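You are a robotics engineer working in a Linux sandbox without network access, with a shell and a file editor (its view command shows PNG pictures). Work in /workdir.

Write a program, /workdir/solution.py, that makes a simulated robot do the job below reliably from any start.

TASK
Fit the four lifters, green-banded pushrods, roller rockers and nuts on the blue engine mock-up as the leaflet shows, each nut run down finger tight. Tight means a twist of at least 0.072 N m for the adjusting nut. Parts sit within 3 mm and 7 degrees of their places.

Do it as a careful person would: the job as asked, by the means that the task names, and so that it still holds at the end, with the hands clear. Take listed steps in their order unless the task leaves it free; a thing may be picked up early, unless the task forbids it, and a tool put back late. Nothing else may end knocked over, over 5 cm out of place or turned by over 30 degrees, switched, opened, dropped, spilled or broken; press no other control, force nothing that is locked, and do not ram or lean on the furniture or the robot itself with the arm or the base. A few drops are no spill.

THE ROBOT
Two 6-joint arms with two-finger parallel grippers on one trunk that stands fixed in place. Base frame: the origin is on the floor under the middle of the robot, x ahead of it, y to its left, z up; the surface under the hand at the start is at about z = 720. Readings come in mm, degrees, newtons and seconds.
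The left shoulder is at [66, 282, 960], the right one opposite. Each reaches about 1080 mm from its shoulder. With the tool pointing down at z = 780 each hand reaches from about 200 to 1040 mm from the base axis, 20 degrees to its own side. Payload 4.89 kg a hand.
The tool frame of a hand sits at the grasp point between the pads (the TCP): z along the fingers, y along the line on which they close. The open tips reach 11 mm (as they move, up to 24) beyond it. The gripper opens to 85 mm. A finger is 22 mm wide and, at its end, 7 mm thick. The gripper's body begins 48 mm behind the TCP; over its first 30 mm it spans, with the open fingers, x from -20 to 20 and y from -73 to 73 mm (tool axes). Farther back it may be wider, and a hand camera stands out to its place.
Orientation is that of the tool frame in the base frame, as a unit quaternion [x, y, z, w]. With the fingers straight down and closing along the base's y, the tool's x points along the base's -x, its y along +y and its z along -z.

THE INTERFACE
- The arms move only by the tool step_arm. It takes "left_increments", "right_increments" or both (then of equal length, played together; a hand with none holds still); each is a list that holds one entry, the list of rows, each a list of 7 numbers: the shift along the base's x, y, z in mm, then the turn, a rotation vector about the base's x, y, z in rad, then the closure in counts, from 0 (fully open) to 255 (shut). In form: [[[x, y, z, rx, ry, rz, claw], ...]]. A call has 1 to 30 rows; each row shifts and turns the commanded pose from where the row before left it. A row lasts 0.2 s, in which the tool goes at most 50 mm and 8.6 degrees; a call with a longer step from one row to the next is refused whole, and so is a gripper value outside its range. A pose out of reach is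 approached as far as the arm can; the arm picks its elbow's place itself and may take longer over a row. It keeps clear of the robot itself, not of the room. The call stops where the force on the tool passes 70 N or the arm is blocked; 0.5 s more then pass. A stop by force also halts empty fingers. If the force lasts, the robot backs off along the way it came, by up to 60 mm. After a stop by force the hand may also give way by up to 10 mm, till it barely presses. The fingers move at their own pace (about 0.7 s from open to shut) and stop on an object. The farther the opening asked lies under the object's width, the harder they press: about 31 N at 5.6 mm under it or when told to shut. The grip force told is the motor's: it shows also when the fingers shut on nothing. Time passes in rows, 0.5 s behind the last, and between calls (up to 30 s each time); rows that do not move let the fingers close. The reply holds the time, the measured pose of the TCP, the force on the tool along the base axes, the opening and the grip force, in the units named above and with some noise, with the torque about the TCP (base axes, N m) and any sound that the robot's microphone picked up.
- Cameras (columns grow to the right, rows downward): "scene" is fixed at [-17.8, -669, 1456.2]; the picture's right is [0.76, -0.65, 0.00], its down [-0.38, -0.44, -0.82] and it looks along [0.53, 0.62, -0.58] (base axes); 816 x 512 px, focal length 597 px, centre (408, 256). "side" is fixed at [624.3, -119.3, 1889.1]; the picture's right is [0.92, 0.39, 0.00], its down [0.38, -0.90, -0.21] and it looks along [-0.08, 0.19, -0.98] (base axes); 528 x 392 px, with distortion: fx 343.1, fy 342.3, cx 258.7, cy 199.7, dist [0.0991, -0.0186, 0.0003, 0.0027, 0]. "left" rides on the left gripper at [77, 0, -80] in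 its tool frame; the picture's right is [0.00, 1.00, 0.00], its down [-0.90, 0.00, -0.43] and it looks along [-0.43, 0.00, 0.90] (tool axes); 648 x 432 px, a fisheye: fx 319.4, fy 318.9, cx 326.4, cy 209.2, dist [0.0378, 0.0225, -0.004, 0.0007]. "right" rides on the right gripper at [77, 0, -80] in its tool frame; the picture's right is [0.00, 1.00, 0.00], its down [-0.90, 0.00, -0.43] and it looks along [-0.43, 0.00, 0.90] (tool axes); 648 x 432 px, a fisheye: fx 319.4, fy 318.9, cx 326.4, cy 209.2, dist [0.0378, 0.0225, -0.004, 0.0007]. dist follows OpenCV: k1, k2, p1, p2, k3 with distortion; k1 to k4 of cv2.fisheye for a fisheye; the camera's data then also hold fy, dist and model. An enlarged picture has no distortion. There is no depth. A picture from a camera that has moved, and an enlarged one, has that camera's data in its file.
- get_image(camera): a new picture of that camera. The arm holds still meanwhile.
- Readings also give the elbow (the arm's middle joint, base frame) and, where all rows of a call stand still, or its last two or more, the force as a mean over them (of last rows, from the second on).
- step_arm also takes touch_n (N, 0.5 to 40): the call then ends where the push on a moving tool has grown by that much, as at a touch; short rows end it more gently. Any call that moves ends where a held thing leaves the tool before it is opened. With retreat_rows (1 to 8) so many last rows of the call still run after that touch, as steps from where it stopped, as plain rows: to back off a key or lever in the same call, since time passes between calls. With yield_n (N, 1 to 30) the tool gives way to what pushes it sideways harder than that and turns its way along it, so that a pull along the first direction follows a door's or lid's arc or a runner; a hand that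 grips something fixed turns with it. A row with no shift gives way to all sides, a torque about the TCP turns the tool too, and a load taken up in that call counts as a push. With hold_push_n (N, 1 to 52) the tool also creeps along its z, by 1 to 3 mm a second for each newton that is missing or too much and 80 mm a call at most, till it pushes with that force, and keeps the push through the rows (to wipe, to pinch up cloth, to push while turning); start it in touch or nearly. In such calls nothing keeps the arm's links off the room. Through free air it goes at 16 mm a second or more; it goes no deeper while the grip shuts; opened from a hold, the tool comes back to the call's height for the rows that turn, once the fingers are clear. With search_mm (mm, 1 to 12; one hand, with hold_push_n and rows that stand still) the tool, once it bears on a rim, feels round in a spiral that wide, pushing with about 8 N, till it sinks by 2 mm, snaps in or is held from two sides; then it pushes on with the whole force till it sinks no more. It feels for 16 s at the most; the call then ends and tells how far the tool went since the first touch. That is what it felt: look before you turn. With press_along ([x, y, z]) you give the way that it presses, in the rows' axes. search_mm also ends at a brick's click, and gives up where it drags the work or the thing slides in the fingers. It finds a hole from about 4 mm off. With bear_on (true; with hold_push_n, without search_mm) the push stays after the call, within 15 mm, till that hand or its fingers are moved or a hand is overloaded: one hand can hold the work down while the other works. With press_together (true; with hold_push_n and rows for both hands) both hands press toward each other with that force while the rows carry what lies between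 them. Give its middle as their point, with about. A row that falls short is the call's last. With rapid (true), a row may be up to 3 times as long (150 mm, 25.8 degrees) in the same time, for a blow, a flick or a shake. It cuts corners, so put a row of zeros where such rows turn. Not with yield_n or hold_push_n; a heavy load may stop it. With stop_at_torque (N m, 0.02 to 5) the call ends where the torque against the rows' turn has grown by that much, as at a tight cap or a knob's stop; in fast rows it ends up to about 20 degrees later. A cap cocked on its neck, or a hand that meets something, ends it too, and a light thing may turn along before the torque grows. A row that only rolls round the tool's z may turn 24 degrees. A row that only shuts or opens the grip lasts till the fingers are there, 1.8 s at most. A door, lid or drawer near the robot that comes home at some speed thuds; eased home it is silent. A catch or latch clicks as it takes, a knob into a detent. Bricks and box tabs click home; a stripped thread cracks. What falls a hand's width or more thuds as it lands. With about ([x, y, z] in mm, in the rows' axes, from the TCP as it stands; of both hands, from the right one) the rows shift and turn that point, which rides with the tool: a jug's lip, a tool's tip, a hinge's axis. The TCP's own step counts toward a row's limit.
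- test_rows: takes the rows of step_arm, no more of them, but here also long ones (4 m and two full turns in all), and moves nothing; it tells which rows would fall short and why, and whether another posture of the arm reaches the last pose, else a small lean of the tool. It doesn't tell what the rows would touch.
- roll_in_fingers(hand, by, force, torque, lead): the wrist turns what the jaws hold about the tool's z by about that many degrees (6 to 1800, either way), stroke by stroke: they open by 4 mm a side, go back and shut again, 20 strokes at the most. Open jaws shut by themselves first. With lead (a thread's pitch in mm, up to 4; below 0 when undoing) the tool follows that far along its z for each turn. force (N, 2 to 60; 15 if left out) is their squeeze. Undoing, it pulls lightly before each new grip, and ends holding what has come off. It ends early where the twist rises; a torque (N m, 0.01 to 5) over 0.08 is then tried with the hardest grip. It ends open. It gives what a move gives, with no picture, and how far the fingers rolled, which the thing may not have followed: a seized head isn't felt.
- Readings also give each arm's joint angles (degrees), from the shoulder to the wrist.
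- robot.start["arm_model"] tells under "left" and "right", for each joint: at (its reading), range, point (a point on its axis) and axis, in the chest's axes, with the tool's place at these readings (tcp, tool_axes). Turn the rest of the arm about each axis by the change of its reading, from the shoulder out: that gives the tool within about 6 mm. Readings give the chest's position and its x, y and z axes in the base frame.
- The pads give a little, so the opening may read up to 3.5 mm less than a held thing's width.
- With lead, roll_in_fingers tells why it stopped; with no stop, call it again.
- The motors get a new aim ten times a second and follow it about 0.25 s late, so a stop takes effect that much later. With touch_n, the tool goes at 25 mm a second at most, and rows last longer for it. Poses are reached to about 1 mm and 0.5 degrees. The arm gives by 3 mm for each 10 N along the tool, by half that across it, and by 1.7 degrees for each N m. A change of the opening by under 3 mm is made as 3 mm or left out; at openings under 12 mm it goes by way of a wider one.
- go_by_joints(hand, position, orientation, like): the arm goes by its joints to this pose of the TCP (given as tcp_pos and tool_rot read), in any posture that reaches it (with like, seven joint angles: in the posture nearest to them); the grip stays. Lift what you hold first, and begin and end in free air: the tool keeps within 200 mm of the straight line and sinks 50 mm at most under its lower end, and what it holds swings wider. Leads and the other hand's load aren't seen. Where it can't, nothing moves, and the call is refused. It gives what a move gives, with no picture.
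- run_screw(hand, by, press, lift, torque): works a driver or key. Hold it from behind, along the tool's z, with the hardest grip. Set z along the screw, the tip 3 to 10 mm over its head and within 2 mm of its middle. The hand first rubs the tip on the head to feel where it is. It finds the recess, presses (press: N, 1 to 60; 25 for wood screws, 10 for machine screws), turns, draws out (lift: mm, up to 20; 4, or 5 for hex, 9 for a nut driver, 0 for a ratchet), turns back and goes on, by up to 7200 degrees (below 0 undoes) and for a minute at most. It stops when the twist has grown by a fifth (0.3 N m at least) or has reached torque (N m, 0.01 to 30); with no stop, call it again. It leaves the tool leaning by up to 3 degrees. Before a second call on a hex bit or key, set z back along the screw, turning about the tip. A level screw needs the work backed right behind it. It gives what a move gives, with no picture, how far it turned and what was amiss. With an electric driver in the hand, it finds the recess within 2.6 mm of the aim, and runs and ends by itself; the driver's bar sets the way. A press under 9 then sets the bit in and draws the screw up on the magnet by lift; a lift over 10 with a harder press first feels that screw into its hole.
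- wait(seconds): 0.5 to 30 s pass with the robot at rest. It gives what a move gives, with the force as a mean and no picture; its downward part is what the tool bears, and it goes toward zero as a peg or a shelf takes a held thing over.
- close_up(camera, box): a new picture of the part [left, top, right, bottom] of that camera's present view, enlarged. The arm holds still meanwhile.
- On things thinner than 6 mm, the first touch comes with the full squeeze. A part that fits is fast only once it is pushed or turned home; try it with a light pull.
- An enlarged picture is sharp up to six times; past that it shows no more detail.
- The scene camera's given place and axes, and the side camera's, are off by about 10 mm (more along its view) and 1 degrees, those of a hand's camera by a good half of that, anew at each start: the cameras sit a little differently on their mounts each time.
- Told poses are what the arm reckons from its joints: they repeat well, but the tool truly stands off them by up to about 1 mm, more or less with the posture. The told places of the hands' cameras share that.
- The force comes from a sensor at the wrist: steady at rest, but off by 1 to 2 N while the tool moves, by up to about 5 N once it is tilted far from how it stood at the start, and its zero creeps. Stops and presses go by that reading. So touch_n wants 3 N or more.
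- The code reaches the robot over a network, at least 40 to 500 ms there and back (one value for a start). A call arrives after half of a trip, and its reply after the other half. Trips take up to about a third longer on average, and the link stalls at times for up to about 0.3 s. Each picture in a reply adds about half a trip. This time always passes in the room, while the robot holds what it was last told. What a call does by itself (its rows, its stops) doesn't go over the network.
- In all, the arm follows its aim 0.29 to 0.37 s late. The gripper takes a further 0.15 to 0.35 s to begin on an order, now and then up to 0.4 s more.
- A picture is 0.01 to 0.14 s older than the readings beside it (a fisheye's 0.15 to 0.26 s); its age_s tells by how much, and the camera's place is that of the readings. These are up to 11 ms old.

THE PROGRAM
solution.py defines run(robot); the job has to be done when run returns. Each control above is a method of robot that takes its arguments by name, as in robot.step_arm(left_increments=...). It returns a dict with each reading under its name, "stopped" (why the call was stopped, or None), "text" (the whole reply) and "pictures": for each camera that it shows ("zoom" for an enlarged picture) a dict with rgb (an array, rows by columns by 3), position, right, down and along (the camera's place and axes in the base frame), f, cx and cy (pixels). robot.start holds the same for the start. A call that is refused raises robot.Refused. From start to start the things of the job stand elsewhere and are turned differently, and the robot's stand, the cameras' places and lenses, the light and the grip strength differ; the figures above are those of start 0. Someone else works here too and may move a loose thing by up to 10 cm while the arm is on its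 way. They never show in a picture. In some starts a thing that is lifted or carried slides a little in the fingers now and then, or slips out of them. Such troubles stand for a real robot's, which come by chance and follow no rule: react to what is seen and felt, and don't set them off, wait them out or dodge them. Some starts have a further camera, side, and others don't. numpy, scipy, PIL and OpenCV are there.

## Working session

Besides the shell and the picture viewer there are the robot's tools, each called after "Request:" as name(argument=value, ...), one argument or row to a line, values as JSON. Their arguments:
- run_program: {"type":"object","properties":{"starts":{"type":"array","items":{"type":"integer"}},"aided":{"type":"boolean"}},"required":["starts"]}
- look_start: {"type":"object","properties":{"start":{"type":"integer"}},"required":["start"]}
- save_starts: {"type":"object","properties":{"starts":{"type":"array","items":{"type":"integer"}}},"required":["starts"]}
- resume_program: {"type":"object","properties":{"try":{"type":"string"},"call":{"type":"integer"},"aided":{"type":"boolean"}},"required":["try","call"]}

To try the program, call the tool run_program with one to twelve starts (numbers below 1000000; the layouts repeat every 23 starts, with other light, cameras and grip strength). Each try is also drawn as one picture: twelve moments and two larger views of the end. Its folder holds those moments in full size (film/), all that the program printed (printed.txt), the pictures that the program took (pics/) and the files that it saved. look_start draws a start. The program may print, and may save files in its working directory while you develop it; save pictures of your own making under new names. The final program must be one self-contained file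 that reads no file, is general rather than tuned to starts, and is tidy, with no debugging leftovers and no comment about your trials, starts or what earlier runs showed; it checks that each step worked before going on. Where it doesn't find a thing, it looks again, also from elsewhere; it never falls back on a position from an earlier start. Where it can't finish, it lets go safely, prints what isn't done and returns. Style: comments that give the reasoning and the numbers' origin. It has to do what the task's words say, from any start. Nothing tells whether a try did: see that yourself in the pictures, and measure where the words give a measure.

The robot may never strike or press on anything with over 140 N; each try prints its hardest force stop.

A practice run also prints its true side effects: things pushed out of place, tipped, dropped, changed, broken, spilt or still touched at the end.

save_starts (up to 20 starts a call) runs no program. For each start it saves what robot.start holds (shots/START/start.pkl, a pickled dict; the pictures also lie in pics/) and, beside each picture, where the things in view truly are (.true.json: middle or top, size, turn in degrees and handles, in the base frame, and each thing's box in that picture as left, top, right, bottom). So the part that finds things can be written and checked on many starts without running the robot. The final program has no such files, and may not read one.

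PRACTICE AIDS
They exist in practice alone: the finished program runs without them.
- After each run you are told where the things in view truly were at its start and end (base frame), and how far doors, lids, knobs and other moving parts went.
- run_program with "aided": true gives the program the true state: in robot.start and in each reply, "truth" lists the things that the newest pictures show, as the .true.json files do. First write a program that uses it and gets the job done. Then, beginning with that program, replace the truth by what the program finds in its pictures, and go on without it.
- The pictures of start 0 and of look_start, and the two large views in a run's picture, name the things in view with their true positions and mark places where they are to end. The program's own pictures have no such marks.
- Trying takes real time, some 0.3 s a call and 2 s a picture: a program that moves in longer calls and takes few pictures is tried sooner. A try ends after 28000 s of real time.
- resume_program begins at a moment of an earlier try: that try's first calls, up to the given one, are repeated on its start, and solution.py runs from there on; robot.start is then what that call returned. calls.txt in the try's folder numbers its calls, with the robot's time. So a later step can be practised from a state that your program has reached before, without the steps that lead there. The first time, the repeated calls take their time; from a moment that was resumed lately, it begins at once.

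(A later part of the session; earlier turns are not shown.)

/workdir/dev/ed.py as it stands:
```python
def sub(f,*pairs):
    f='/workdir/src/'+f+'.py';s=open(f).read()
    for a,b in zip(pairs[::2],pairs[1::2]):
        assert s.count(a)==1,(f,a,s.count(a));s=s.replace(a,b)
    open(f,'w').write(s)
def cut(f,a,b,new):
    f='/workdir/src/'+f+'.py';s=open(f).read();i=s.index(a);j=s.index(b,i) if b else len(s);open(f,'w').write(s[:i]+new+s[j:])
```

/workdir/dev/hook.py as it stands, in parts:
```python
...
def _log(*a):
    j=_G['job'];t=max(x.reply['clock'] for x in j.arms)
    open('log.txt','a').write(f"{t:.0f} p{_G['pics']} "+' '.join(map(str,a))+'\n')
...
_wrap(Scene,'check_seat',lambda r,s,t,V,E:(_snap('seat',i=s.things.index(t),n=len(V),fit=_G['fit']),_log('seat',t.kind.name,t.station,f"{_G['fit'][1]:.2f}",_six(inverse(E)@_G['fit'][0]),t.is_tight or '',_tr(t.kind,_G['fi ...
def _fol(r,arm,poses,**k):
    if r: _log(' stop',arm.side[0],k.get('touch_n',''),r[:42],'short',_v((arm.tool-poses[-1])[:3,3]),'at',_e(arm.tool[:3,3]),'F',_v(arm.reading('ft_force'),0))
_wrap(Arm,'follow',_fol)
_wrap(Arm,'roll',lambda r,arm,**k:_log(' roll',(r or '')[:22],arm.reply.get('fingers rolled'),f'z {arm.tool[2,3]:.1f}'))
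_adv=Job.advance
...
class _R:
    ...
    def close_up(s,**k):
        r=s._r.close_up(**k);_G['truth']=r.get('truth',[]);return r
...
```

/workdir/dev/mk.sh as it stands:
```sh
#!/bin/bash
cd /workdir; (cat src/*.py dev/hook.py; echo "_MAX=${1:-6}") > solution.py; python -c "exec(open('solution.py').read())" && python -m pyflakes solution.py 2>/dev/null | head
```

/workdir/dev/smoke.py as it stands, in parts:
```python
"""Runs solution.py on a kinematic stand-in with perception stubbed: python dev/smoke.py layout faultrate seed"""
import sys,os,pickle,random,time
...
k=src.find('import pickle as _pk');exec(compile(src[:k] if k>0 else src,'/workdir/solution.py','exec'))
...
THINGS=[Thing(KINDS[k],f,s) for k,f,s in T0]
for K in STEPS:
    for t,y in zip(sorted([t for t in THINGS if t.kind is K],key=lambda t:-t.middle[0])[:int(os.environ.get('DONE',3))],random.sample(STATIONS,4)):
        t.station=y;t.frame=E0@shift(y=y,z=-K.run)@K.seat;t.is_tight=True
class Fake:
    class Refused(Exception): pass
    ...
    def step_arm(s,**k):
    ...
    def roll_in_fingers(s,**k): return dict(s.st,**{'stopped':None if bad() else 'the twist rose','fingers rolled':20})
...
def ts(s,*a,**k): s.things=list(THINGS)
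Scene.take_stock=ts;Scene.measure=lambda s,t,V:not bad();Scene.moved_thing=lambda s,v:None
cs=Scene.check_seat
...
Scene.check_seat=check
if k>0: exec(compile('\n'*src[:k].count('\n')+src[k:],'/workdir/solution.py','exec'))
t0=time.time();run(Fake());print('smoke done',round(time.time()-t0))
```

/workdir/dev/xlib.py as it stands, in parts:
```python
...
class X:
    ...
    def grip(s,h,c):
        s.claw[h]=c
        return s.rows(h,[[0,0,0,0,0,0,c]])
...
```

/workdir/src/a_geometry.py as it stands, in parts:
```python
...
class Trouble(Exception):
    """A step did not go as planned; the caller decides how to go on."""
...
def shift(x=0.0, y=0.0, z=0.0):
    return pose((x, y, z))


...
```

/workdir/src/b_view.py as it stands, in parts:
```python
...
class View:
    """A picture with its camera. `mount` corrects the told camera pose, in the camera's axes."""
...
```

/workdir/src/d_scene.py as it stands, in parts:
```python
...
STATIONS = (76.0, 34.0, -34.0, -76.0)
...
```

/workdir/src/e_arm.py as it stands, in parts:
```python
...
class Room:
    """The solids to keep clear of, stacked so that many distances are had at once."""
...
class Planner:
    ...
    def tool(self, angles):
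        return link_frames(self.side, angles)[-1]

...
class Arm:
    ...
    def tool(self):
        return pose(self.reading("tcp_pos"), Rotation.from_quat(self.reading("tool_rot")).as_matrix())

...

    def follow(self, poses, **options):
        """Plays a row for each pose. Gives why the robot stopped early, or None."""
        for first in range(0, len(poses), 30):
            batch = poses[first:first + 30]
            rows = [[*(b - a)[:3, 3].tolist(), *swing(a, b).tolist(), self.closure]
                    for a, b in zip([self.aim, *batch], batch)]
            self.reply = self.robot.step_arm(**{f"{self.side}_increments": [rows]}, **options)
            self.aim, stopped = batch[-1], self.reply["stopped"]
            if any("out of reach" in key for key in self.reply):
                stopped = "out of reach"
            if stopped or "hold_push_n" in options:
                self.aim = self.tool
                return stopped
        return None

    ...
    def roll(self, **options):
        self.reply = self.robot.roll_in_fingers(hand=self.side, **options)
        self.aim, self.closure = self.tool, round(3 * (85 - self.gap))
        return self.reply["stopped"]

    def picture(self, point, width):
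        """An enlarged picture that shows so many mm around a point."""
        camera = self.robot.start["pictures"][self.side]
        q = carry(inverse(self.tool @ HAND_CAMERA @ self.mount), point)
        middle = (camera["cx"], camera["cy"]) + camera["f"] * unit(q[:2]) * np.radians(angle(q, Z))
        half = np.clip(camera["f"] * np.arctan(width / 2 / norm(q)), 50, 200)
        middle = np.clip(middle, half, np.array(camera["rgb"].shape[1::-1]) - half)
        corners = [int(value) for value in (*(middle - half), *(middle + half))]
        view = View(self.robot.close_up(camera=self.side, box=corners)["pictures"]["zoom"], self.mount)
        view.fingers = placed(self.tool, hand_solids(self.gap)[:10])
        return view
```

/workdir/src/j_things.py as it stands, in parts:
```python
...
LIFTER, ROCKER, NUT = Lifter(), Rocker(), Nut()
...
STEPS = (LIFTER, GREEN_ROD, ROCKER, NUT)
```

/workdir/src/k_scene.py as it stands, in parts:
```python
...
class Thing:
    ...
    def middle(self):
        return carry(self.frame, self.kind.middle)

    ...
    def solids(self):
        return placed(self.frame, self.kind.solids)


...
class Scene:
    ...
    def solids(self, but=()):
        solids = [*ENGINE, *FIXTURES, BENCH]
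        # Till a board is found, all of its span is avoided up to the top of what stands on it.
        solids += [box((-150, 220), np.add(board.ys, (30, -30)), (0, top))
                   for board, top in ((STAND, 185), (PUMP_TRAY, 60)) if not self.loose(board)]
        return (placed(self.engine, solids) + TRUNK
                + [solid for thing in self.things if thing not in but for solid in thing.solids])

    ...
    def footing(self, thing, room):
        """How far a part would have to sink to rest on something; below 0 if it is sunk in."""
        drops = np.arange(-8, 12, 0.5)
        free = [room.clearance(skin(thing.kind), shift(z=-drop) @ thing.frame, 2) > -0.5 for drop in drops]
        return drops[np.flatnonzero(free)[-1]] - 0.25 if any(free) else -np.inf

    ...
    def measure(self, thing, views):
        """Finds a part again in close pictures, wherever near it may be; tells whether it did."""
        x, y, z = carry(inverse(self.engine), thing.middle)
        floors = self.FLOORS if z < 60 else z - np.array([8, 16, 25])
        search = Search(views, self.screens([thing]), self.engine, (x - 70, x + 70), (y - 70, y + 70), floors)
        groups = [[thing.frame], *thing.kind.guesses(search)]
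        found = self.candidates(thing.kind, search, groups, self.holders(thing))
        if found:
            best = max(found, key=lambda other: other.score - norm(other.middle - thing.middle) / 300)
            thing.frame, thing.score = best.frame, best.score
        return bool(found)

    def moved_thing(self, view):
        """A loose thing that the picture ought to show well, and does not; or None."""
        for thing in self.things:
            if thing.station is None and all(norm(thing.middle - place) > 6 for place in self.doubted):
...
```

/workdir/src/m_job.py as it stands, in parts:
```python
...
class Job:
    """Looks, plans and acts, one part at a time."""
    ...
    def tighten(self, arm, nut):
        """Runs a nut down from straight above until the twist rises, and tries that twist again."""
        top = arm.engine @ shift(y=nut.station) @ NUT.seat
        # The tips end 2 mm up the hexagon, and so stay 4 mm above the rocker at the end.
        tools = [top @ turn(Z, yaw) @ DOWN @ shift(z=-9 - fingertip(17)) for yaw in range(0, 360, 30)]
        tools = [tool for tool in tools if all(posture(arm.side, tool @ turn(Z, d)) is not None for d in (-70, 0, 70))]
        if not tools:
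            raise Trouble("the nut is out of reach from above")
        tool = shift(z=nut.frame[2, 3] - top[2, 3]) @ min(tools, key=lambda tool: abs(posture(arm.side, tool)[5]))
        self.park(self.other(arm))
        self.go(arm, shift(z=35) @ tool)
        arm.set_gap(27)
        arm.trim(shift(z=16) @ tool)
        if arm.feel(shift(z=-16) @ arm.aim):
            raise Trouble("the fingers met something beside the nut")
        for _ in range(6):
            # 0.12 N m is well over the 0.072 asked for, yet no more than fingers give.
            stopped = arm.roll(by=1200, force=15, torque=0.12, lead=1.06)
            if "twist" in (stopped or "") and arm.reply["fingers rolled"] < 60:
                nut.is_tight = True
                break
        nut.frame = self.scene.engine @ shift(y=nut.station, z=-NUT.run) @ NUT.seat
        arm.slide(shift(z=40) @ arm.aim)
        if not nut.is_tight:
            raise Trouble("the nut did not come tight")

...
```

```bash
cd /workdir && python - <<'E'
s=open('dev/smoke.py').read()
s=s.replace("if k>0: exec(","_tk=Job.take\ndef tk(j,m):\n    W[0]=m.grip.width;return _tk(j,m)\nJob.take=tk\nif k>0: exec(")
open('dev/smoke.py','w').write(s)
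E
dev/mk.sh 10; export OMP_NUM_THREADS=1; (timeout 500 python -W ignore dev/smoke.py 0 0 1 2>&1 | tail -5 &  timeout 500 python -W ignore dev/smoke.py 4 0.08 2 2>&1 | tail -5; wait); cut -c1-150 /tmp/smoke0/log.txt | tail -30; grep -h "fingers rolled" -r runs/*/printed.txt | head -3 | cut -c1-600
```

```text
[1, 1, 1, 1] 10
684 p140 took gap 30 sc 0.80 trim 0.0,0.0,0.0 dev 0.0,-0.0,-0.0
701 p143 measure nut True 3 0.80 170,-360,4 
701 p144 choose right None 294cpu
725 p147 measure nut True 3 0.80 170,-360,4 
725 p148 choose left None 308cpu
747 p151 measure nut True 3 0.80 170,-360,4 
747 p152 choose right None 323cpu
771 p155 measure nut True 3 0.80 170,-360,4 
771 p156 choose left None 336cpu
793 p159 measure nut True 3 0.80 170,-360,4 
793 p160 choose right None 351cpu
817 p163 measure nut True 3 0.80 170,-360,4 
817 p164 choose left None 366cpu
840 p167 measure nut True 3 0.80 170,-360,4 
840 p168 choose right st None cost 22.4 w 30 gaps 40 43 grip 22,0,0,-109,-32,109 lean 0>0 PINCH 382cpu
850 p170 took gap 30 sc 0.80 trim 0.0,0.0,0.0 dev 0.0,0.0,-0.0
869 p173 measure nut True 3 0.80 170,-360,4 
869 p174 choose right None 398cpu
892 p177 measure nut True 3 0.80 170,-360,4 
892 p178 choose left None 413cpu
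915 p181 measure nut True 3 0.80 170,-360,4 
915 p182 choose right None 430cpu
938 p185 measure nut True 3 0.80 170,-360,4 
938 p186 choose left None 445cpu
961 p189 measure nut True 3 0.80 170,-360,4 
961 p190 choose right st None cost 22.4 w 30 gaps 40 43 grip 22,0,0,26,-87,-26 lean 0>0 PINCH 463cpu
978 p192 took gap 30 sc 0.80 trim 0.0,0.0,0.0 dev 0.0,0.0,-0.0
999 p195 measure nut True 3 0.80 170,-360,4 
999 p196 choose right None 480cpu
1022 p199 measure nut True 3 0.80 170,-360,4 
roll 321.9 [518.0, 96.7, 1033.5] F [0.4, 0.4, -0.5] T [-0.05, 0.07, 0.01] gap 24.7 0.1 [518.0, 96.0, 1003.0] -170.0 0 {'fingers rolled': '1000.0', 'strokes': '7'}
['clock: 321.9', 'fingers rolled: 1000.0', 'strokes: 7']
roll 383.7 [518.0, 96.6, 1030.0] F [0.1, 0.7, 0.3] T [-0.09, 0.04, 0.0] gap 24.7 0.1 [518.0, 96.0, 1000.0] 9.0 0 {'fingers rolled': '900.0', 'strokes': '6'}
```

```bash
cd /workdir && grep -h "fingers rolled" -r runs/*/printed.txt | grep ^roll | cut -c1-300; cut -c1-170 /tmp/smoke0/log.txt | sed -n 1,60p | grep -v in_hand | head -50; echo; cut -c1-150 /tmp/smoke4/log.txt | grep -E "TROUBLE|CRASH|seat"
```

```text
roll 321.9 [518.0, 96.7, 1033.5] F [0.4, 0.4, -0.5] T [-0.05, 0.07, 0.01] gap 24.7 0.1 [518.0, 96.0, 1003.0] -170.0 0 {'fingers rolled': '1000.0', 'strokes': '7'}
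roll 383.7 [518.0, 96.6, 1030.0] F [0.1, 0.7, 0.3] T [-0.09, 0.04, 0.0] gap 24.7 0.1 [518.0, 96.0, 1000.0] 9.0 0 {'fingers rolled': '900.0', 'strokes': '6'}
roll 418.8 [516.8, 96.1, 1028.8] F [-0.3, -0.3, -0.4] T [0.07, -0.02, 0.0] gap 24.7 0.0 [518.0, 96.0, 999.0] 69.0 0 {'fingers rolled': '287.0', 'strokes': '4'}
54 p12 engine 517.69,20.25,719.03,0.00,0.00,0.06 517.69,20.25,719.03,0.00,0.00,0.06
103 p40 stock 21 pus84 peg54 pum76 red86 red85 pus83 roc76 nut80 lif78
116 p43 measure lifter True 3 0.78 -156,333,25 
116 p44 choose left st -76.0 cost 6.8 w 22 gaps 35 35 grip -10,0,34,0,150,0 lean 30>30 13cpu
133 p46 took gap 22 sc 0.80 trim 0.0,0.0,0.0 dev -0.0,-0.0,0.0
164 p50 seat lifter -76.0 0.80 -53.0,-76.0,71.0,0.0,0.0,0.0  
175 p53 measure pushrod True 3 0.83 98,199,89 
175 p54 choose left st -76.0 cost 14.3 w 8 gaps 21 21 grip -24,0,31,0,125,0 lean 53>45 23cpu
192 p56 took gap 8 sc 0.80 trim 0.0,0.0,0.0 dev -0.0,-0.0,-0.0
222 p60 seat pushrod -76.0 0.80 -37.6,-76.0,174.0,-0.0,11.0,-0.0  
241 p63 measure rocker True 3 0.76 -38,-397,19 
241 p64 choose right st None cost 14.3 w 25 gaps 85 38 grip -9,-1,19,4,135,7 lean 4>4 PINCH 41cpu
255 p66 took gap 25 sc 0.80 trim 0.0,0.0,0.0 dev 0.0,-0.0,0.0
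280 p69 measure rocker True 3 0.76 170,-360,15 
280 p70 choose right st 34.0 cost 12.0 w 26 gaps 39 31 grip -16,0,16,-166,0,-69 lean 0>45 44cpu
297 p72 took gap 26 sc 0.80 trim 0.0,0.0,0.0 dev 0.0,-0.0,-0.0
328 p76 seat rocker 34.0 0.80 0.0,34.0,253.6,0.0,0.0,0.0  
336 p79 measure nut True 3 0.80 -136,-164,9 
336 p80 choose right st None cost 9.0 w 18 gaps 31 31 grip 19,0,-8,-0,-90,-0 lean 0>0 60cpu
350 p82 took gap 18 sc 0.80 trim 0.0,0.0,0.0 dev 0.0,-0.0,0.0
374 p85 measure nut True 3 0.80 170,-360,4 
374 p86 choose right None 78cpu
397 p89 measure nut True 3 0.80 170,-360,4 
397 p90 choose left None 95cpu
420 p93 measure nut True 3 0.80 170,-360,4 
420 p94 choose right st None cost 22.0 w 30 gaps 40 43 grip 21,0,0,24,-88,-24 lean 0>0 PINCH 113cpu
432 p96 took gap 30 sc 0.80 trim 0.0,0.0,0.0 dev 0.0,-0.0,0.0
453 p99 measure nut True 3 0.80 170,-360,4 
453 p100 choose right None 131cpu
477 p103 measure nut True 3 0.80 170,-360,4 
477 p104 choose left None 147cpu
499 p107 measure nut True 3 0.80 170,-360,4 
499 p108 choose right None 164cpu
523 p111 measure nut True 3 0.80 170,-360,4 
523 p112 choose left None 180cpu
545 p115 measure nut True 3 0.80 170,-360,4 
545 p116 choose right st None cost 21.2 w 15 gaps 25 28 grip 22,-0,0,125,-4,-125 lean 0>0 PINCH 198cpu
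560 p118 took gap 15 sc 0.80 trim 0.0,0.0,0.0 dev 0.0,-0.0,0.0
580 p121 measure nut True 3 0.80 170,-360,4 
580 p122 choose right None 215cpu
603 p125 measure nut True 3 0.80 170,-360,4 
603 p126 choose left None 231cpu
626 p129 measure nut True 3 0.80 170,-360,4 
626 p130 choose right None 248cpu
649 p133 measure nut True 3 0.80 170,-360,4 
649 p134 choose left None 262cpu
672 p137 measure nut True 3 0.80 170,-360,4 
672 p138 choose right st None cost 22.5 w 30 gaps 40 43 grip 22,-0,0,108,-32,-108 lean 0>0 PINCH 279cpu
684 p140 took gap 30 sc 0.80 trim 0.0,0.0,0.0 dev 0.0,-0.0,-0.0
701 p143 measure nut True 3 0.80 170,-360,4 

182 p74 TROUBLE there is no free way for the left arm
293 p133 TROUBLE no lifter is where one was seen
423 p195 TROUBLE there is no free way for the right arm
566 p257 TROUBLE there is no free way for the right arm
715 p319 TROUBLE there is no free way for the left arm
846 p381 TROUBLE there is no free way for the left arm
975 p443 TROUBLE there is no free way for the right arm
1122 p505 TROUBLE there is no free way for the left arm
1300 p573 TROUBLE there is no free way for the right arm
1430 p632 TROUBLE no lifter is where one was seen
```

```bash
cd /workdir && cut -c1-190 /tmp/smoke4/log.txt | head -40
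```

```text
54 p12 engine 518.00,20.00,720.00,0.00,0.00,0.00 518.00,20.00,720.00,0.00,0.00,0.00
102 p40 stock 20 pus50 peg49(29,-253,10) pum76 red84 red83 roc59 nut76 lif70
152 p68 stock 20 pus50 peg49(29,-253,10) pum76 red84 red83 roc59 nut76 lif70
166 p71 measure lifter True 3 0.70 -153,270,19 
166 p72 choose left st 34.0 cost 7.5 w 22 gaps 35 35 grip -10,0,34,0,150,0 lean 29>30 14cpu
176 p74  stop l 4 the force on the tool changed short 1.0,1.0,2.6 at -146,277,55 F 0,0,0
182 p74 took gap 22 sc 0.80 trim 0.0,0.0,0.0 dev 0.0,-0.0,4.2
182 p74 TROUBLE there is no free way for the left arm
235 p102 stock 20 pus50 peg49(29,-253,10) pum76 red84 red83 roc59 nut76 lif70
282 p130 stock 20 pus50 peg49(29,-253,10) pum76 red84 red83 roc59 nut76 lif70
293 p133 measure lifter False 3 0.70 -153,270,15 
293 p133 TROUBLE no lifter is where one was seen
348 p161 stock 20 pus50 peg49(29,-253,10) pum76 red84 red83 roc59 nut76 lif70
398 p189 stock 20 pus50 peg49(29,-253,10) pum76 red84 red83 roc59 nut76 lif70
406 p192 measure lifter True 3 0.70 -153,270,15 
406 p193 choose right st 34.0 cost 7.6 w 22 gaps 35 35 grip 12,0,32,-0,-142,-0 lean 39>38 43cpu
423 p195 took gap 22 sc 0.80 trim 0.0,0.0,0.0 dev -0.0,0.0,0.0
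423 p195 TROUBLE there is no free way for the right arm
489 p223 stock 20 pus50 peg49(29,-253,10) pum76 red84 red83 roc59 nut76 lif70
541 p251 stock 20 pus50 peg49(29,-253,10) pum76 red84 red83 roc59 nut76 lif70
550 p254 measure lifter True 3 0.70 -153,270,11 
550 p255 choose right st 34.0 cost 8.6 w 22 gaps 35 35 grip -14,0,31,0,135,0 lean 46>45 63cpu
566 p257 took gap 22 sc 0.80 trim 0.0,0.0,0.0 dev 0.0,-0.0,0.0
566 p257 TROUBLE there is no free way for the right arm
635 p285 stock 20 pus50 peg49(29,-253,10) pum76 red84 red83 roc59 nut76 lif70
686 p313 stock 20 pus50 peg49(29,-253,10) pum76 red84 red83 roc59 nut76 lif70
701 p316 measure lifter True 3 0.70 -153,270,7 
701 p317 choose left st 34.0 cost 8.7 w 22 gaps 35 30 grip -14,0,31,0,135,0 lean 44>45 84cpu
715 p319 took gap 22 sc 0.80 trim 0.0,0.0,0.0 dev -0.0,-0.0,-0.0
715 p319 TROUBLE there is no free way for the left arm
768 p347 stock 20 pus50 peg49(29,-253,10) pum76 red84 red83 roc59 nut76 lif70
817 p375 stock 20 pus50 peg49(29,-253,10) pum76 red84 red83 roc59 nut76 lif70
832 p378 measure lifter True 3 0.70 -153,270,3 
832 p379 choose left st 34.0 cost 8.9 w 22 gaps 35 30 grip -10,0,34,0,150,0 lean 29>30 103cpu
846 p381 took gap 22 sc 0.80 trim 0.0,0.0,0.0 dev -0.0,0.0,0.0
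846 p381 TROUBLE there is no free way for the left arm
899 p409 stock 20 pus50 peg49(29,-253,10) pum76 red84 red83 roc59 nut76 lif70
950 p437 stock 20 pus50 peg49(29,-253,10) pum76 red84 red83 roc59 nut76 lif70
961 p440 measure lifter True 3 0.70 -153,270,-1 
961 p441 choose right st 34.0 cost 9.6 w 22 gaps 35 30 grip 12,0,32,-0,-142,-0 lean 39>38 122cpu
```

View /workdir/start0/pics/000_scene.png

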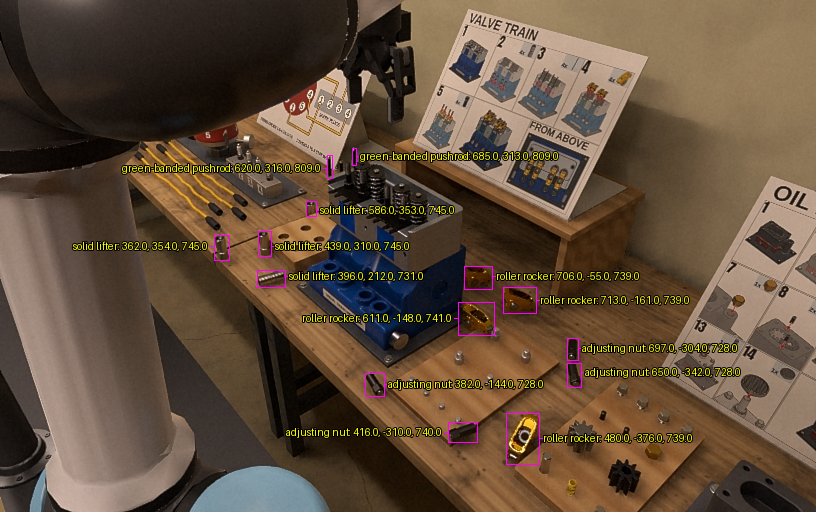

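```bash
cd /workdir && python - <<'E'
exec(open('dev/ed.py').read())
sub('e_arm','''    def follow(self, poses, **options):
''','''    def call(self, control, **arguments):
        try:
            return getattr(self.robot, control)(**arguments)
        except self.robot.Refused as refusal:
            raise Trouble(f"the robot refused {control}: {refusal}") from refusal

    def follow(self, poses, **options):
''','''self.reply = self.robot.step_arm(**{f"{self.side}_increments": [rows]}, **options)''',
'''self.reply = self.call("step_arm", **{f"{self.side}_increments": [rows]}, **options)''',
'''        self.reply = self.robot.roll_in_fingers(hand=self.side, **options)
        self.aim, self.closure = self.tool, round(3 * (85 - self.gap))
        return self.reply["stopped"]
''','''        """Turns what is between the fingers. Gives how far, and whether the twist stopped it."""
        self.reply = self.call("roll_in_fingers", hand=self.side, **options)
        self.aim, self.closure = self.tool, round(3 * (85 - self.gap))
        return float(self.reply.get("fingers rolled", 0)), "twist" in (self.reply["stopped"] or "")
''','''View(self.robot.close_up(camera=self.side, box=corners)["pictures"]["zoom"], self.mount)''',
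'''View(self.call("close_up", camera=self.side, box=corners)["pictures"]["zoom"], self.mount)''')
sub('m_job','''            stopped = arm.roll(by=1200, force=15, torque=0.12, lead=1.06)
            if "twist" in (stopped or "") and arm.reply["fingers rolled"] < 60:
''','''            degrees, is_stopped = arm.roll(by=1200, force=15, torque=0.12, lead=1.06)
            if is_stopped and degrees < 60:
''')
sub('k_scene','''            thing.frame, thing.score = best.frame, best.score
        return bool(found)
''','''            thing.frame, thing.score = best.frame, best.score
            drop = self.footing(thing, Room(self.solids([thing])))
            if abs(drop) < 4 and thing.kind is not ROCKER:  # the rocker's solids are too coarse for this
                thing.frame = shift(z=-drop) @ thing.frame
        return bool(found)
''')
s=open('dev/hook.py').read()
s=s.replace("""_log(' roll',(r or '')[:22],arm.reply.get('fingers rolled'),f'z {arm.tool[2,3]:.1f}'))""","""_log(' roll',r,(arm.reply['stopped'] or '')[:50],f'z {arm.tool[2,3]:.1f}',*[f'{k}:{v}' for k,v in arm.reply.items() if 'sound' in k or 'hear' in k]))""")
s=s.replace("""def _fol(r,arm,poses,**k):
""","""_KEYS={'clock','stopped','text','pictures','truth','chest position','chest axes'}
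def _fol(r,arm,poses,**k):
    x=[f'{k}:{str(v)[:90]}' for k,v in arm.reply.items() if k not in _KEYS and not k.startswith(('left_','right_'))]
    if x: _log(' extra',*x)
""")
open('dev/hook.py','w').write(s)
s=open('dev/smoke.py').read()
s=s.replace("""for K in STEPS:
    for t,y in zip(sorted([t for t in THINGS if t.kind is K],key=lambda t:-t.middle[0])[:int(os.environ.get('DONE',3))],random.sample(STATIONS,4)):
        t.station=y;t.frame=E0@shift(y=y,z=-K.run)@K.seat;t.is_tight=True
""","""_seen=set();_adv0=Job.advance
def _adv1(j,K):
    if K not in _seen:
        _seen.add(K)
        for t,y in zip(sorted([t for t in THINGS if t.kind is K],key=lambda t:-t.middle[0])[:int(os.environ.get('DONE',3))],STATIONS):
            t.station=y;t.frame=E0@shift(y=y,z=-K.run)@K.seat;t.is_tight=True
    return _adv0(j,K)
Job.advance=_adv1
def _meas(s,t,V):
    d=s.footing(t,Room(s.solids([t])))
    if abs(d)<6: t.frame=shift(z=-d)@t.frame
    return not bad()
""").replace("Scene.measure=lambda s,t,V:not bad()","Scene.measure=_meas")
open('dev/smoke.py','w').write(s)
E
grep -h -o "sound[^,]*," -r runs/*/printed.txt | sort | uniq -c | head
dev/mk.sh 10; export OMP_NUM_THREADS=1; (timeout 500 python -W ignore dev/smoke.py 0 0 1 2>&1 | tail -5 &  timeout 500 python -W ignore dev/smoke.py 4 0.08 2 2>&1 | tail -5; wait); cut -c1-150 /tmp/smoke0/log.txt | tail -12;echo; cut -c1-150 /tmp/smoke4/log.txt | grep -E "TROUBLE|CRASH|seat|Error"
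```

```text
[0, 0, 0, 0] 0
[0, 1, 4, 4] 10
412 p92  extra arm_model:{'left': {'at': [-2.6, -2.3, 0.0, 96.46, 94.09, 89.95, -2.6], 'range': [[-170.0, 170.0], [
412 p93  extra arm_model:{'left': {'at': [-2.6, -2.3, 0.0, 96.46, 94.09, 89.95, -2.6], 'range': [[-170.0, 170.0], [
413 p93  extra arm_model:{'left': {'at': [-2.6, -2.3, 0.0, 96.46, 94.09, 89.95, -2.6], 'range': [[-170.0, 170.0], [
413 p93  extra arm_model:{'left': {'at': [-2.6, -2.3, 0.0, 96.46, 94.09, 89.95, -2.6], 'range': [[-170.0, 170.0], [
413 p94  extra arm_model:{'left': {'at': [-2.6, -2.3, 0.0, 96.46, 94.09, 89.95, -2.6], 'range': [[-170.0, 170.0], [
414 p94  extra arm_model:{'left': {'at': [-2.6, -2.3, 0.0, 96.46, 94.09, 89.95, -2.6], 'range': [[-170.0, 170.0], [
414 p94  extra arm_model:{'left': {'at': [-2.6, -2.3, 0.0, 96.46, 94.09, 89.95, -2.6], 'range': [[-170.0, 170.0], [
414 p95 seat nut -76.0 0.80 0.0,-76.0,286.0,0.0,0.0,0.0 True 
414 p95  extra arm_model:{'left': {'at': [-2.6, -2.3, 0.0, 96.46, 94.09, 89.95, -2.6], 'range': [[-170.0, 170.0], [
421 p95  extra arm_model:{'left': {'at': [-2.6, -2.3, 0.0, 96.46, 94.09, 89.95, -2.6], 'range': [[-170.0, 170.0], [
421 p95  extra arm_model:{'left': {'at': [-2.6, -2.3, 0.0, 96.46, 94.09, 89.95, -2.6], 'range': [[-170.0, 170.0], [
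421 p95 PRINT smoke done 76

173 p74 TROUBLE the fingers met something on the way to the lifter
310 p137 TROUBLE the lifter has slipped out of the fingers
473 p203 seat lifter -76.0 0.80 -53.0,-76.0,71.0,0.0,0.0,0.0  
473 p203 TROUBLE no more pushrods are to be seen
566 p259 TROUBLE no more pushrods are to be seen
664 p315 TROUBLE no more pushrods are to be seen
764 p371 TROUBLE no more pushrods are to be seen
861 p427 TROUBLE no more pushrods are to be seen
960 p483 TROUBLE no more pushrods are to be seen
1064 p539 TROUBLE no more pushrods are to be seen
1164 p595 TROUBLE no more pushrods are to be seen
```

```bash
cd /workdir && sed -i "s/_KEYS={'clock',/_KEYS={'clock','arm_model',/; s/    if x: _log(' extra'/    if x and poses: _log(' extra'/" dev/hook.py && dev/mk.sh 6
```

```text
(no output)
```

Request:
run_program(
  starts=[0,1,2,4,6,7,8,12],
  aided=true,
)

```text
start 0: the program ran to its end; ended at 3693 s after 1094 calls; force stops 0; side effects: none; picture: runs/021_start0/film.png
truly, at the start (base frame, mm): solid lifter middle [396.0, 212.0, 731.0], turned -102.0 degrees; green-banded pushrod middle [620.0, 316.0, 809.0], turned -93.0 degrees; roller rocker middle [611.0, -148.0, 741.0], turned 92.0 degrees; solid lifter middle [362.0, 354.0, 745.0], turned 62.0 degrees; green-banded pushrod middle [615.0, 220.0, 809.0], turned -93.0 degrees; roller rocker middle [480.0, -376.0, 739.0], turned 15.0 degrees; solid lifter middle [586.0, 353.0, 745.0], turned 37.0 degrees; green-banded pushrod middle [685.0, 313.0, 809.0], turned -93.0 degrees; roller rocker middle [706.0, -55.0, 739.0], turned 163.0 degrees; solid lifter middle [439.0, 310.0, 745.0], turned -71.0 degrees; green-banded pushrod middle [682.0, 265.0, 809.0], turned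 -93.0 degrees; roller rocker middle [713.0, -161.0, 739.0], turned 137.0 degrees; adjusting nut middle [382.0, -144.0, 728.0], turned -13.0 degrees; adjusting nut middle [697.0, -304.0, 728.0], turned -57.0 degrees; adjusting nut middle [416.0, -310.0, 740.0], turned -107.0 degrees; adjusting nut middle [650.0, -342.0, 728.0], turned -44.0 degrees
truly, at the end (base frame, mm): solid lifter middle [465.0, -56.0, 791.0], turned 105.0 degrees; green-banded pushrod middle [479.0, 96.0, 894.0], turned -108.0 degrees; roller rocker middle [520.0, 96.0, 981.0], turned 180.0 degrees; solid lifter middle [465.0, 96.0, 791.0], turned 2.0 degrees; green-banded pushrod middle [479.0, -14.0, 894.0], turned -93.0 degrees; roller rocker middle [520.0, 54.0, 981.0], turned 179.0 degrees; solid lifter middle [465.0, 54.0, 791.0], turned 142.0 degrees; green-banded pushrod middle [479.0, 54.0, 894.0], turned -107.0 degrees; roller rocker middle [520.0, -56.0, 981.0], turned 179.0 degrees; solid lifter middle [465.0, -14.0, 791.0], turned -86.0 degrees; green-banded pushrod middle [479.0, -56.0, 894.0], turned -106.0 degrees; roller rocker middle [520.0, -14.0, 981.0], turned 180.0 degrees; adjusting nut middle [518.0, -56.0, 999.0], turned 38.0 degrees; adjusting nut middle [518.0, 96.0, 999.0], turned 38.0 degrees; adjusting nut middle [518.0, -14.0, 999.0], turned 32.0 degrees; adjusting nut middle [518.0, 54.0, 999.0], turned 36.0 degrees
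[0, 0, 0, np.int64(0)] 2

start 1: the program ran to its end; ended at 3210 s after 1064 calls; force stops 0; side effects: none; picture: runs/021_start1/film.png
truly, at the start (base frame, mm): solid lifter middle [460.0, -84.0, 745.0], turned -133.0 degrees; green-banded pushrod middle [620.0, 73.0, 809.0], turned -90.0 degrees; roller rocker middle [525.0, -453.0, 751.0], turned 164.0 degrees; solid lifter middle [736.0, -72.0, 745.0], turned -3.0 degrees; green-banded pushrod middle [619.0, -23.0, 809.0], turned -90.0 degrees; roller rocker middle [482.0, -614.0, 739.0], turned 147.0 degrees; solid lifter middle [730.0, 73.0, 745.0], turned -99.0 degrees; green-banded pushrod middle [685.0, 72.0, 809.0], turned -90.0 degrees; roller rocker middle [755.0, -203.0, 739.0], turned 134.0 degrees; solid lifter middle [755.0, 116.0, 745.0], turned -57.0 degrees; green-banded pushrod middle [685.0, 25.0, 809.0], turned -90.0 degrees; roller rocker middle [558.0, -628.0, 739.0], turned 11.0 degrees; adjusting nut middle [464.0, -187.0, 733.0], turned -120.0 degrees; adjusting nut middle [774.0, -353.0, 728.0], turned -29.0 degrees; adjusting nut middle [735.0, -374.0, 728.0], turned -35.0 degrees; adjusting nut middle [453.0, -227.0, 728.0], turned -2.0 degrees
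truly, at the end (base frame, mm): solid lifter middle [515.0, -154.0, 791.0], turned -43.0 degrees; green-banded pushrod middle [529.0, -264.0, 894.0], turned -103.0 degrees; roller rocker middle [570.0, -264.0, 981.0], turned 179.0 degrees; solid lifter middle [515.0, -306.0, 791.0], turned -48.0 degrees; green-banded pushrod middle [529.0, -154.0, 894.0], turned -103.0 degrees; roller rocker middle [570.0, -154.0, 981.0], turned 180.0 degrees; solid lifter middle [515.0, -264.0, 791.0], turned 69.0 degrees; green-banded pushrod middle [529.0, -196.0, 894.0], turned -105.0 degrees; roller rocker middle [570.0, -306.0, 981.0], turned 179.0 degrees; solid lifter middle [515.0, -196.0, 791.0], turned 108.0 degrees; green-banded pushrod middle [530.0, -306.0, 894.0], turned -104.0 degrees; roller rocker middle [570.0, -196.0, 981.0], turned 180.0 degrees; adjusting nut middle [568.0, -264.0, 999.0], turned 5.0 degrees; adjusting nut middle [568.0, -196.0, 999.0], turned 74.0 degrees; adjusting nut middle [568.0, -154.0, 999.0], turned 23.0 degrees; adjusting nut middle [568.0, -306.0, 1006.0], turned 18.0 degrees
[0, 0, 0, np.int64(1)] 6

start 2: the program ran to its end; ended at 2372 s after 907 calls; force stops 0; side effects: none; picture: runs/021_start2/film.png
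truly, at the start (base frame, mm): solid lifter middle [379.0, 148.0, 731.0], turned -94.0 degrees; green-banded pushrod middle [562.0, 324.0, 809.0], turned -90.0 degrees; roller rocker middle [416.0, -145.0, 741.0], turned 76.0 degrees; solid lifter middle [672.0, 214.0, 745.0], turned -145.0 degrees; green-banded pushrod middle [562.0, 228.0, 809.0], turned -90.0 degrees; roller rocker middle [597.0, -297.0, 751.0], turned 175.0 degrees; solid lifter middle [663.0, 272.0, 745.0], turned -156.0 degrees; green-banded pushrod middle [627.0, 324.0, 809.0], turned -90.0 degrees; roller rocker middle [701.0, 22.0, 739.0], turned 133.0 degrees; solid lifter middle [362.0, 312.0, 745.0], turned 13.0 degrees; green-banded pushrod middle [627.0, 276.0, 809.0], turned -90.0 degrees; roller rocker middle [369.0, -79.0, 739.0], turned 28.0 degrees; adjusting nut middle [702.0, -249.0, 728.0], turned -110.0 degrees; adjusting nut middle [609.0, -120.0, 736.0], turned -112.0 degrees; adjusting nut middle [618.0, -343.0, 728.0], turned -54.0 degrees; adjusting nut middle [632.0, -147.0, 728.0], turned -105.0 degrees
truly, at the end (base frame, mm): solid lifter middle [465.0, -14.0, 791.0], turned 78.0 degrees; green-banded pushrod middle [479.0, -56.0, 894.0], turned -105.0 degrees; roller rocker middle [520.0, -13.0, 981.0], turned 180.0 degrees; solid lifter middle [465.0, -56.0, 791.0], turned 5.0 degrees; green-banded pushrod middle [480.0, 96.0, 894.0], turned -104.0 degrees; roller rocker middle [520.0, 53.0, 981.0], turned 178.0 degrees; solid lifter middle [465.0, 54.0, 791.0], turned 21.0 degrees; green-banded pushrod middle [480.0, 54.0, 894.0], turned -106.0 degrees; roller rocker middle [520.0, -56.0, 981.0], turned -180.0 degrees; solid lifter middle [465.0, 96.0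, 791.0], turned -137.0 degrees; green-banded pushrod middle [480.0, -14.0, 894.0], turned -105.0 degrees; roller rocker middle [520.0, 96.0, 981.0], turned 179.0 degrees; adjusting nut middle [702.0, -249.0, 728.0], turned -110.0 degrees; adjusting nut middle [609.0, -120.0, 736.0], turned -112.0 degrees; adjusting nut middle [618.0, -343.0, 728.0], turned -54.0 degrees; adjusting nut middle [632.0, -147.0, 728.0], turned -105.0 degrees
[0, 0, 1, 4] 6

start 4: the program ran to its end; ended at 2227 s after 952 calls; force stops 0; side effects: none; picture: runs/021_start4/film.png
truly, at the start (base frame, mm): solid lifter middle [516.0, 367.0, 745.0], turned -29.0 degrees; green-banded pushrod middle [596.0, 309.0, 809.0], turned -95.0 degrees; roller rocker middle [561.0, -366.0, 739.0], turned 167.0 degrees; solid lifter middle [716.0, 296.0, 745.0], turned -127.0 degrees; green-banded pushrod middle [588.0, 213.0, 809.0], turned -95.0 degrees; roller rocker middle [584.0, -250.0, 751.0], turned 173.0 degrees; solid lifter middle [370.0, 290.0, 745.0], turned -40.0 degrees; green-banded pushrod middle [661.0, 304.0, 809.0], turned -95.0 degrees; roller rocker middle [395.0, -115.0, 739.0], turned -73.0 degrees; solid lifter middle [377.0, 348.0, 745.0], turned -22.0 degrees; green-banded pushrod middle [657.0, 256.0, 809.0], turned -95.0 degrees; roller rocker middle [726.0, -289.0, 733.0], turned 41.0 degrees; adjusting nut middle [415.0, -49.0, 733.0], turned -96.0 degrees; adjusting nut middle [369.0, -225.0, 728.0], turned -124.0 degrees; adjusting nut middle [525.0, -299.0, 740.0], turned -143.0 degrees; adjusting nut middle [643.0, -352.0, 728.0], turned 87.0 degrees
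truly, at the end (base frame, mm): solid lifter middle [465.0, -56.0, 791.0], turned 5.0 degrees; green-banded pushrod middle [480.0, -14.0, 894.0], turned -105.0 degrees; roller rocker middle [520.0, -14.0, 981.0], turned 180.0 degrees; solid lifter middle [465.0, -14.0, 791.0], turned 39.0 degrees; green-banded pushrod middle [480.0, 97.0, 894.0], turned -75.0 degrees; roller rocker middle [520.0, 97.0, 981.0], turned 179.0 degrees; solid lifter middle [465.0, 96.0, 791.0], turned -119.0 degrees; green-banded pushrod middle [480.0, 54.0, 894.0], turned -112.0 degrees; roller rocker middle [520.0, 55.0, 981.0], turned -180.0 degrees; solid lifter middle [465.0, 54.0, 791.0], turned -49.0 degrees; green-banded pushrod middle [480.0, -56.0, 894.0], turned -105.0 degrees; roller rocker middle [520.0, -56.0, 981.0], turned 179.0 degrees; adjusting nut middle [415.0, -49.0, 733.0], turned -96.0 degrees; adjusting nut middle [369.0, -225.0, 728.0], turned -124.0 degrees; adjusting nut middle [525.0, -299.0, 740.0], turned -143.0 degrees; adjusting nut middle [643.0, -352.0, 728.0], turned 87.0 degrees
[0, 0, 1, 4] 6

start 6: the program ran to its end; ended at 3367 s after 1330 calls; force stops 0; side effects: vt arm1 is still touched; picture: runs/021_start6/film.png
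truly, at the start (base frame, mm): solid lifter middle [769.0, 2.0, 745.0], turned 142.0 degrees; green-banded pushrod middle [612.0, 74.0, 809.0], turned -90.0 degrees; roller rocker middle [415.0, -356.0, 739.0], turned 74.0 degrees; solid lifter middle [729.0, -93.0, 745.0], turned 80.0 degrees; green-banded pushrod middle [612.0, -22.0, 809.0], turned -90.0 degrees; roller rocker middle [541.0, -482.0, 751.0], turned -6.0 degrees; solid lifter middle [598.0, -72.0, 745.0], turned -44.0 degrees; green-banded pushrod middle [677.0, 74.0, 809.0], turned -90.0 degrees; roller rocker middle [493.0, -390.0, 739.0], turned 141.0 degrees; solid lifter middle [424.0, 74.0, 745.0], turned -149.0 degrees; green-banded pushrod middle [677.0, 26.0, 809.0], turned -90.0 degrees; roller rocker middle [732.0, -593.0, 739.0], turned -173.0 degrees; adjusting nut middle [561.0, -583.0, 728.0], turned -37.0 degrees; adjusting nut middle [706.0, -379.0, 728.0], turned -22.0 degrees; adjusting nut middle [489.0, -597.0, 728.0], turned -35.0 degrees; adjusting nut middle [734.0, -492.0, 728.0], turned 109.0 degrees
truly, at the end (base frame, mm): solid lifter middle [515.0, -154.0, 791.0], turned -142.0 degrees; green-banded pushrod middle [530.0, -264.0, 894.0], turned -90.0 degrees; roller rocker middle [570.0, -154.0, 981.0], turned 180.0 degrees; solid lifter middle [515.0, -306.0, 791.0], turned -175.0 degrees; green-banded pushrod middle [530.0, -154.0, 894.0], turned -105.0 degrees; roller rocker middle [571.0, -200.0, 1030.0], turned 180.0 degrees; solid lifter middle [515.0, -264.0, 791.0], turned 2.0 degrees; green-banded pushrod middle [529.0, -196.0, 894.0], turned -104.0 degrees; roller rocker middle [569.0, -264.0, 981.0], turned 178.0 degrees; solid lifter middle [515.0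, -196.0, 791.0], turned 44.0 degrees; green-banded pushrod middle [530.0, -306.0, 894.0], turned -90.0 degrees; roller rocker middle [570.0, -196.0, 981.0], turned 180.0 degrees; adjusting nut middle [561.0, -583.0, 728.0], turned -37.0 degrees; adjusting nut middle [706.0, -379.0, 728.0], turned -22.0 degrees; adjusting nut middle [489.0, -597.0, 728.0], turned -35.0 degrees; adjusting nut middle [734.0, -492.0, 728.0], turned 109.0 degrees
[0, 0, 2, 4] 6

start 7: the program ran to its end; ended at 3725 s after 665 calls; force stops 0; side effects: none; picture: runs/021_start7/film.png
truly, at the start (base frame, mm): solid lifter middle [846.0, 71.0, 745.0], turned -174.0 degrees; green-banded pushrod middle [704.0, 156.0, 809.0], turned -98.0 degrees; roller rocker middle [733.0, -290.0, 738.0], turned -161.0 degrees; solid lifter middle [709.0, 24.0, 751.0], turned 116.0 degrees; green-banded pushrod middle [691.0, 61.0, 809.0], turned -98.0 degrees; roller rocker middle [836.0, -200.0, 739.0], turned -61.0 degrees; solid lifter middle [674.0, 198.0, 745.0], turned -73.0 degrees; green-banded pushrod middle [768.0, 147.0, 809.0], turned -98.0 degrees; roller rocker middle [833.0, -455.0, 739.0], turned -67.0 degrees; solid lifter middle [561.0, -141.0, 745.0], turned -52.0 degrees; green-banded pushrod middle [761.0, 100.0, 809.0], turned -98.0 degrees; roller rocker middle [830.0, -143.0, 739.0], turned 26.0 degrees; adjusting nut middle [705.0, -503.0, 728.0], turned 53.0 degrees; adjusting nut middle [553.0, -239.0, 728.0], turned -6.0 degrees; adjusting nut middle [604.0, -472.0, 728.0], turned 92.0 degrees; adjusting nut middle [682.0, -387.0, 740.0], turned -150.0 degrees
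truly, at the end (base frame, mm): solid lifter middle [615.0, -164.0, 791.0], turned -97.0 degrees; green-banded pushrod middle [704.0, 156.0, 809.0], turned -98.0 degrees; roller rocker middle [733.0, -290.0, 738.0], turned -161.0 degrees; solid lifter middle [709.0, 24.0, 751.0], turned 116.0 degrees; green-banded pushrod middle [691.0, 61.0, 809.0], turned -98.0 degrees; roller rocker middle [836.0, -200.0, 739.0], turned -61.0 degrees; solid lifter middle [615.0, -96.0, 791.0], turned 79.0 degrees; green-banded pushrod middle [768.0, 147.0, 809.0], turned -98.0 degrees; roller rocker middle [833.0, -455.0, 739.0], turned -67.0 degrees; solid lifter middle [615.0, -54.0, 791.0], turned -38.0 degrees; green-banded pushrod middle [761.0, 100.0, 809.0], turned -98.0 degrees; roller rocker middle [830.0, -143.0, 739.0], turned 26.0 degrees; adjusting nut middle [705.0, -503.0, 728.0], turned 53.0 degrees; adjusting nut middle [553.0, -239.0, 728.0], turned -6.0 degrees; adjusting nut middle [604.0, -472.0, 728.0], turned 92.0 degrees; adjusting nut middle [682.0, -387.0, 740.0], turned -150.0 degrees
[1, 4, 4, 4] 0

start 8: the program ran to its end; ended at 3405 s after 1118 calls; force stops 0; side effects: none; picture: runs/021_start8/film.png
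truly, at the start (base frame, mm): solid lifter middle [775.0, 198.0, 745.0], turned 93.0 degrees; green-banded pushrod middle [684.0, 252.0, 809.0], turned -100.0 degrees; roller rocker middle [511.0, -448.0, 733.0], turned 2.0 degrees; solid lifter middle [490.0, 246.0, 745.0], turned 139.0 degrees; green-banded pushrod middle [667.0, 157.0, 809.0], turned -100.0 degrees; roller rocker middle [570.0, -409.0, 733.0], turned 140.0 degrees; solid lifter middle [504.0, 55.0, 745.0], turned 102.0 degrees; green-banded pushrod middle [748.0, 240.0, 809.0], turned -100.0 degrees; roller rocker middle [625.0, -456.0, 739.0], turned 12.0 degrees; solid lifter middle [813.0, 272.0, 745.0], turned 71.0 degrees; green-banded pushrod middle [739.0, 193.0, 809.0], turned -100.0 degrees; roller rocker middle [579.0, -203.0, 739.0], turned -24.0 degrees; adjusting nut middle [462.0, -27.0, 728.0], turned -169.0 degrees; adjusting nut middle [503.0, -112.0, 728.0], turned -89.0 degrees; adjusting nut middle [801.0, -344.0, 728.0], turned -35.0 degrees; adjusting nut middle [499.0, -77.0, 728.0], turned 18.0 degrees
truly, at the end (base frame, mm): solid lifter middle [565.0, -106.0, 791.0], turned -28.0 degrees; green-banded pushrod middle [579.0, 4.0, 894.0], turned -92.0 degrees; roller rocker middle [620.0, 46.0, 981.0], turned 179.0 degrees; solid lifter middle [565.0, -64.0, 791.0], turned 140.0 degrees; green-banded pushrod middle [579.0, -106.0, 894.0], turned -17.0 degrees; roller rocker middle [620.0, -64.0, 981.0], turned -179.0 degrees; solid lifter middle [565.0, 4.0, 791.0], turned 102.0 degrees; green-banded pushrod middle [579.0, -64.0, 894.0], turned -107.0 degrees; roller rocker middle [620.0, 4.0, 981.0], turned -180.0 degrees; solid lifter middle [565.0, 46.0,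 791.0], turned 176.0 degrees; green-banded pushrod middle [579.0, 47.0, 894.0], turned -99.0 degrees; roller rocker middle [620.0, -106.0, 981.0], turned -180.0 degrees; adjusting nut middle [618.0, 46.0, 999.0], turned 56.0 degrees; adjusting nut middle [618.0, -64.0, 999.0], turned 35.0 degrees; adjusting nut middle [618.0, 4.0, 999.0], turned 38.0 degrees; adjusting nut middle [618.0, -106.0, 999.0], turned 86.0 degrees
[0, 0, 0, np.int64(0)] 4

start 12: the program ran to its end; ended at 3072 s after 1084 calls; force stops 0; side effects: vt arm3 is still touched; picture: runs/021_start12/film.png
truly, at the start (base frame, mm): solid lifter middle [417.0, 121.0, 745.0], turned 109.0 degrees; green-banded pushrod middle [652.0, 247.0, 809.0], turned -87.0 degrees; roller rocker middle [752.0, -310.0, 739.0], turned -114.0 degrees; solid lifter middle [732.0, 115.0, 745.0], turned 113.0 degrees; green-banded pushrod middle [656.0, 151.0, 809.0], turned -87.0 degrees; roller rocker middle [445.0, -74.0, 739.0], turned -79.0 degrees; solid lifter middle [748.0, 50.0, 745.0], turned 38.0 degrees; green-banded pushrod middle [717.0, 250.0, 809.0], turned -87.0 degrees; roller rocker middle [508.0, -412.0, 739.0], turned 105.0 degrees; solid lifter middle [463.0, -26.0, 745.0], turned -78.0 degrees; green-banded pushrod middle [719.0, 202.0, 809.0], turned -87.0 degrees; roller rocker middle [431.0, -291.0, 740.0], turned 22.0 degrees; adjusting nut middle [538.0, -201.0, 736.0], turned 154.0 degrees; adjusting nut middle [647.0, -410.0, 728.0], turned -72.0 degrees; adjusting nut middle [760.0, -219.0, 728.0], turned -119.0 degrees; red-banded pushrod middle [655.0, 199.0, 813.0], turned -87.0 degrees
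truly, at the end (base frame, mm): solid lifter middle [515.0, 46.0, 791.0], turned -131.0 degrees; green-banded pushrod middle [531.0, -64.0, 894.0], turned -105.0 degrees; roller rocker middle [751.0, -313.0, 739.0], turned -115.0 degrees; solid lifter middle [515.0, -64.0, 791.0], turned 35.0 degrees; green-banded pushrod middle [529.0, 47.0, 894.0], turned -149.0 degrees; roller rocker middle [445.0, -74.0, 739.0], turned -79.0 degrees; solid lifter middle [515.0, -106.0, 791.0], turned -95.0 degrees; green-banded pushrod middle [531.0, 4.0, 894.0], turned -105.0 degrees; roller rocker middle [570.0, 47.0, 981.0], turned 180.0 degrees; solid lifter middle [515.0, 4.0, 791.0], turned -64.0 degrees; green-banded pushrod middle [530.0, -106.0, 894.0], turned -105.0 degrees; roller rocker middle [569.0, 44.0, 1034.0], turned -179.0 degrees; adjusting nut middle [538.0, -201.0, 736.0], turned 154.0 degrees; adjusting nut middle [647.0, -410.0, 728.0], turned -72.0 degrees; adjusting nut middle [760.0, -219.0, 728.0], turned -119.0 degrees; red-banded pushrod middle [655.0, 199.0, 813.0], turned -87.0 degrees
[0, 0, 4, 4] 6
```

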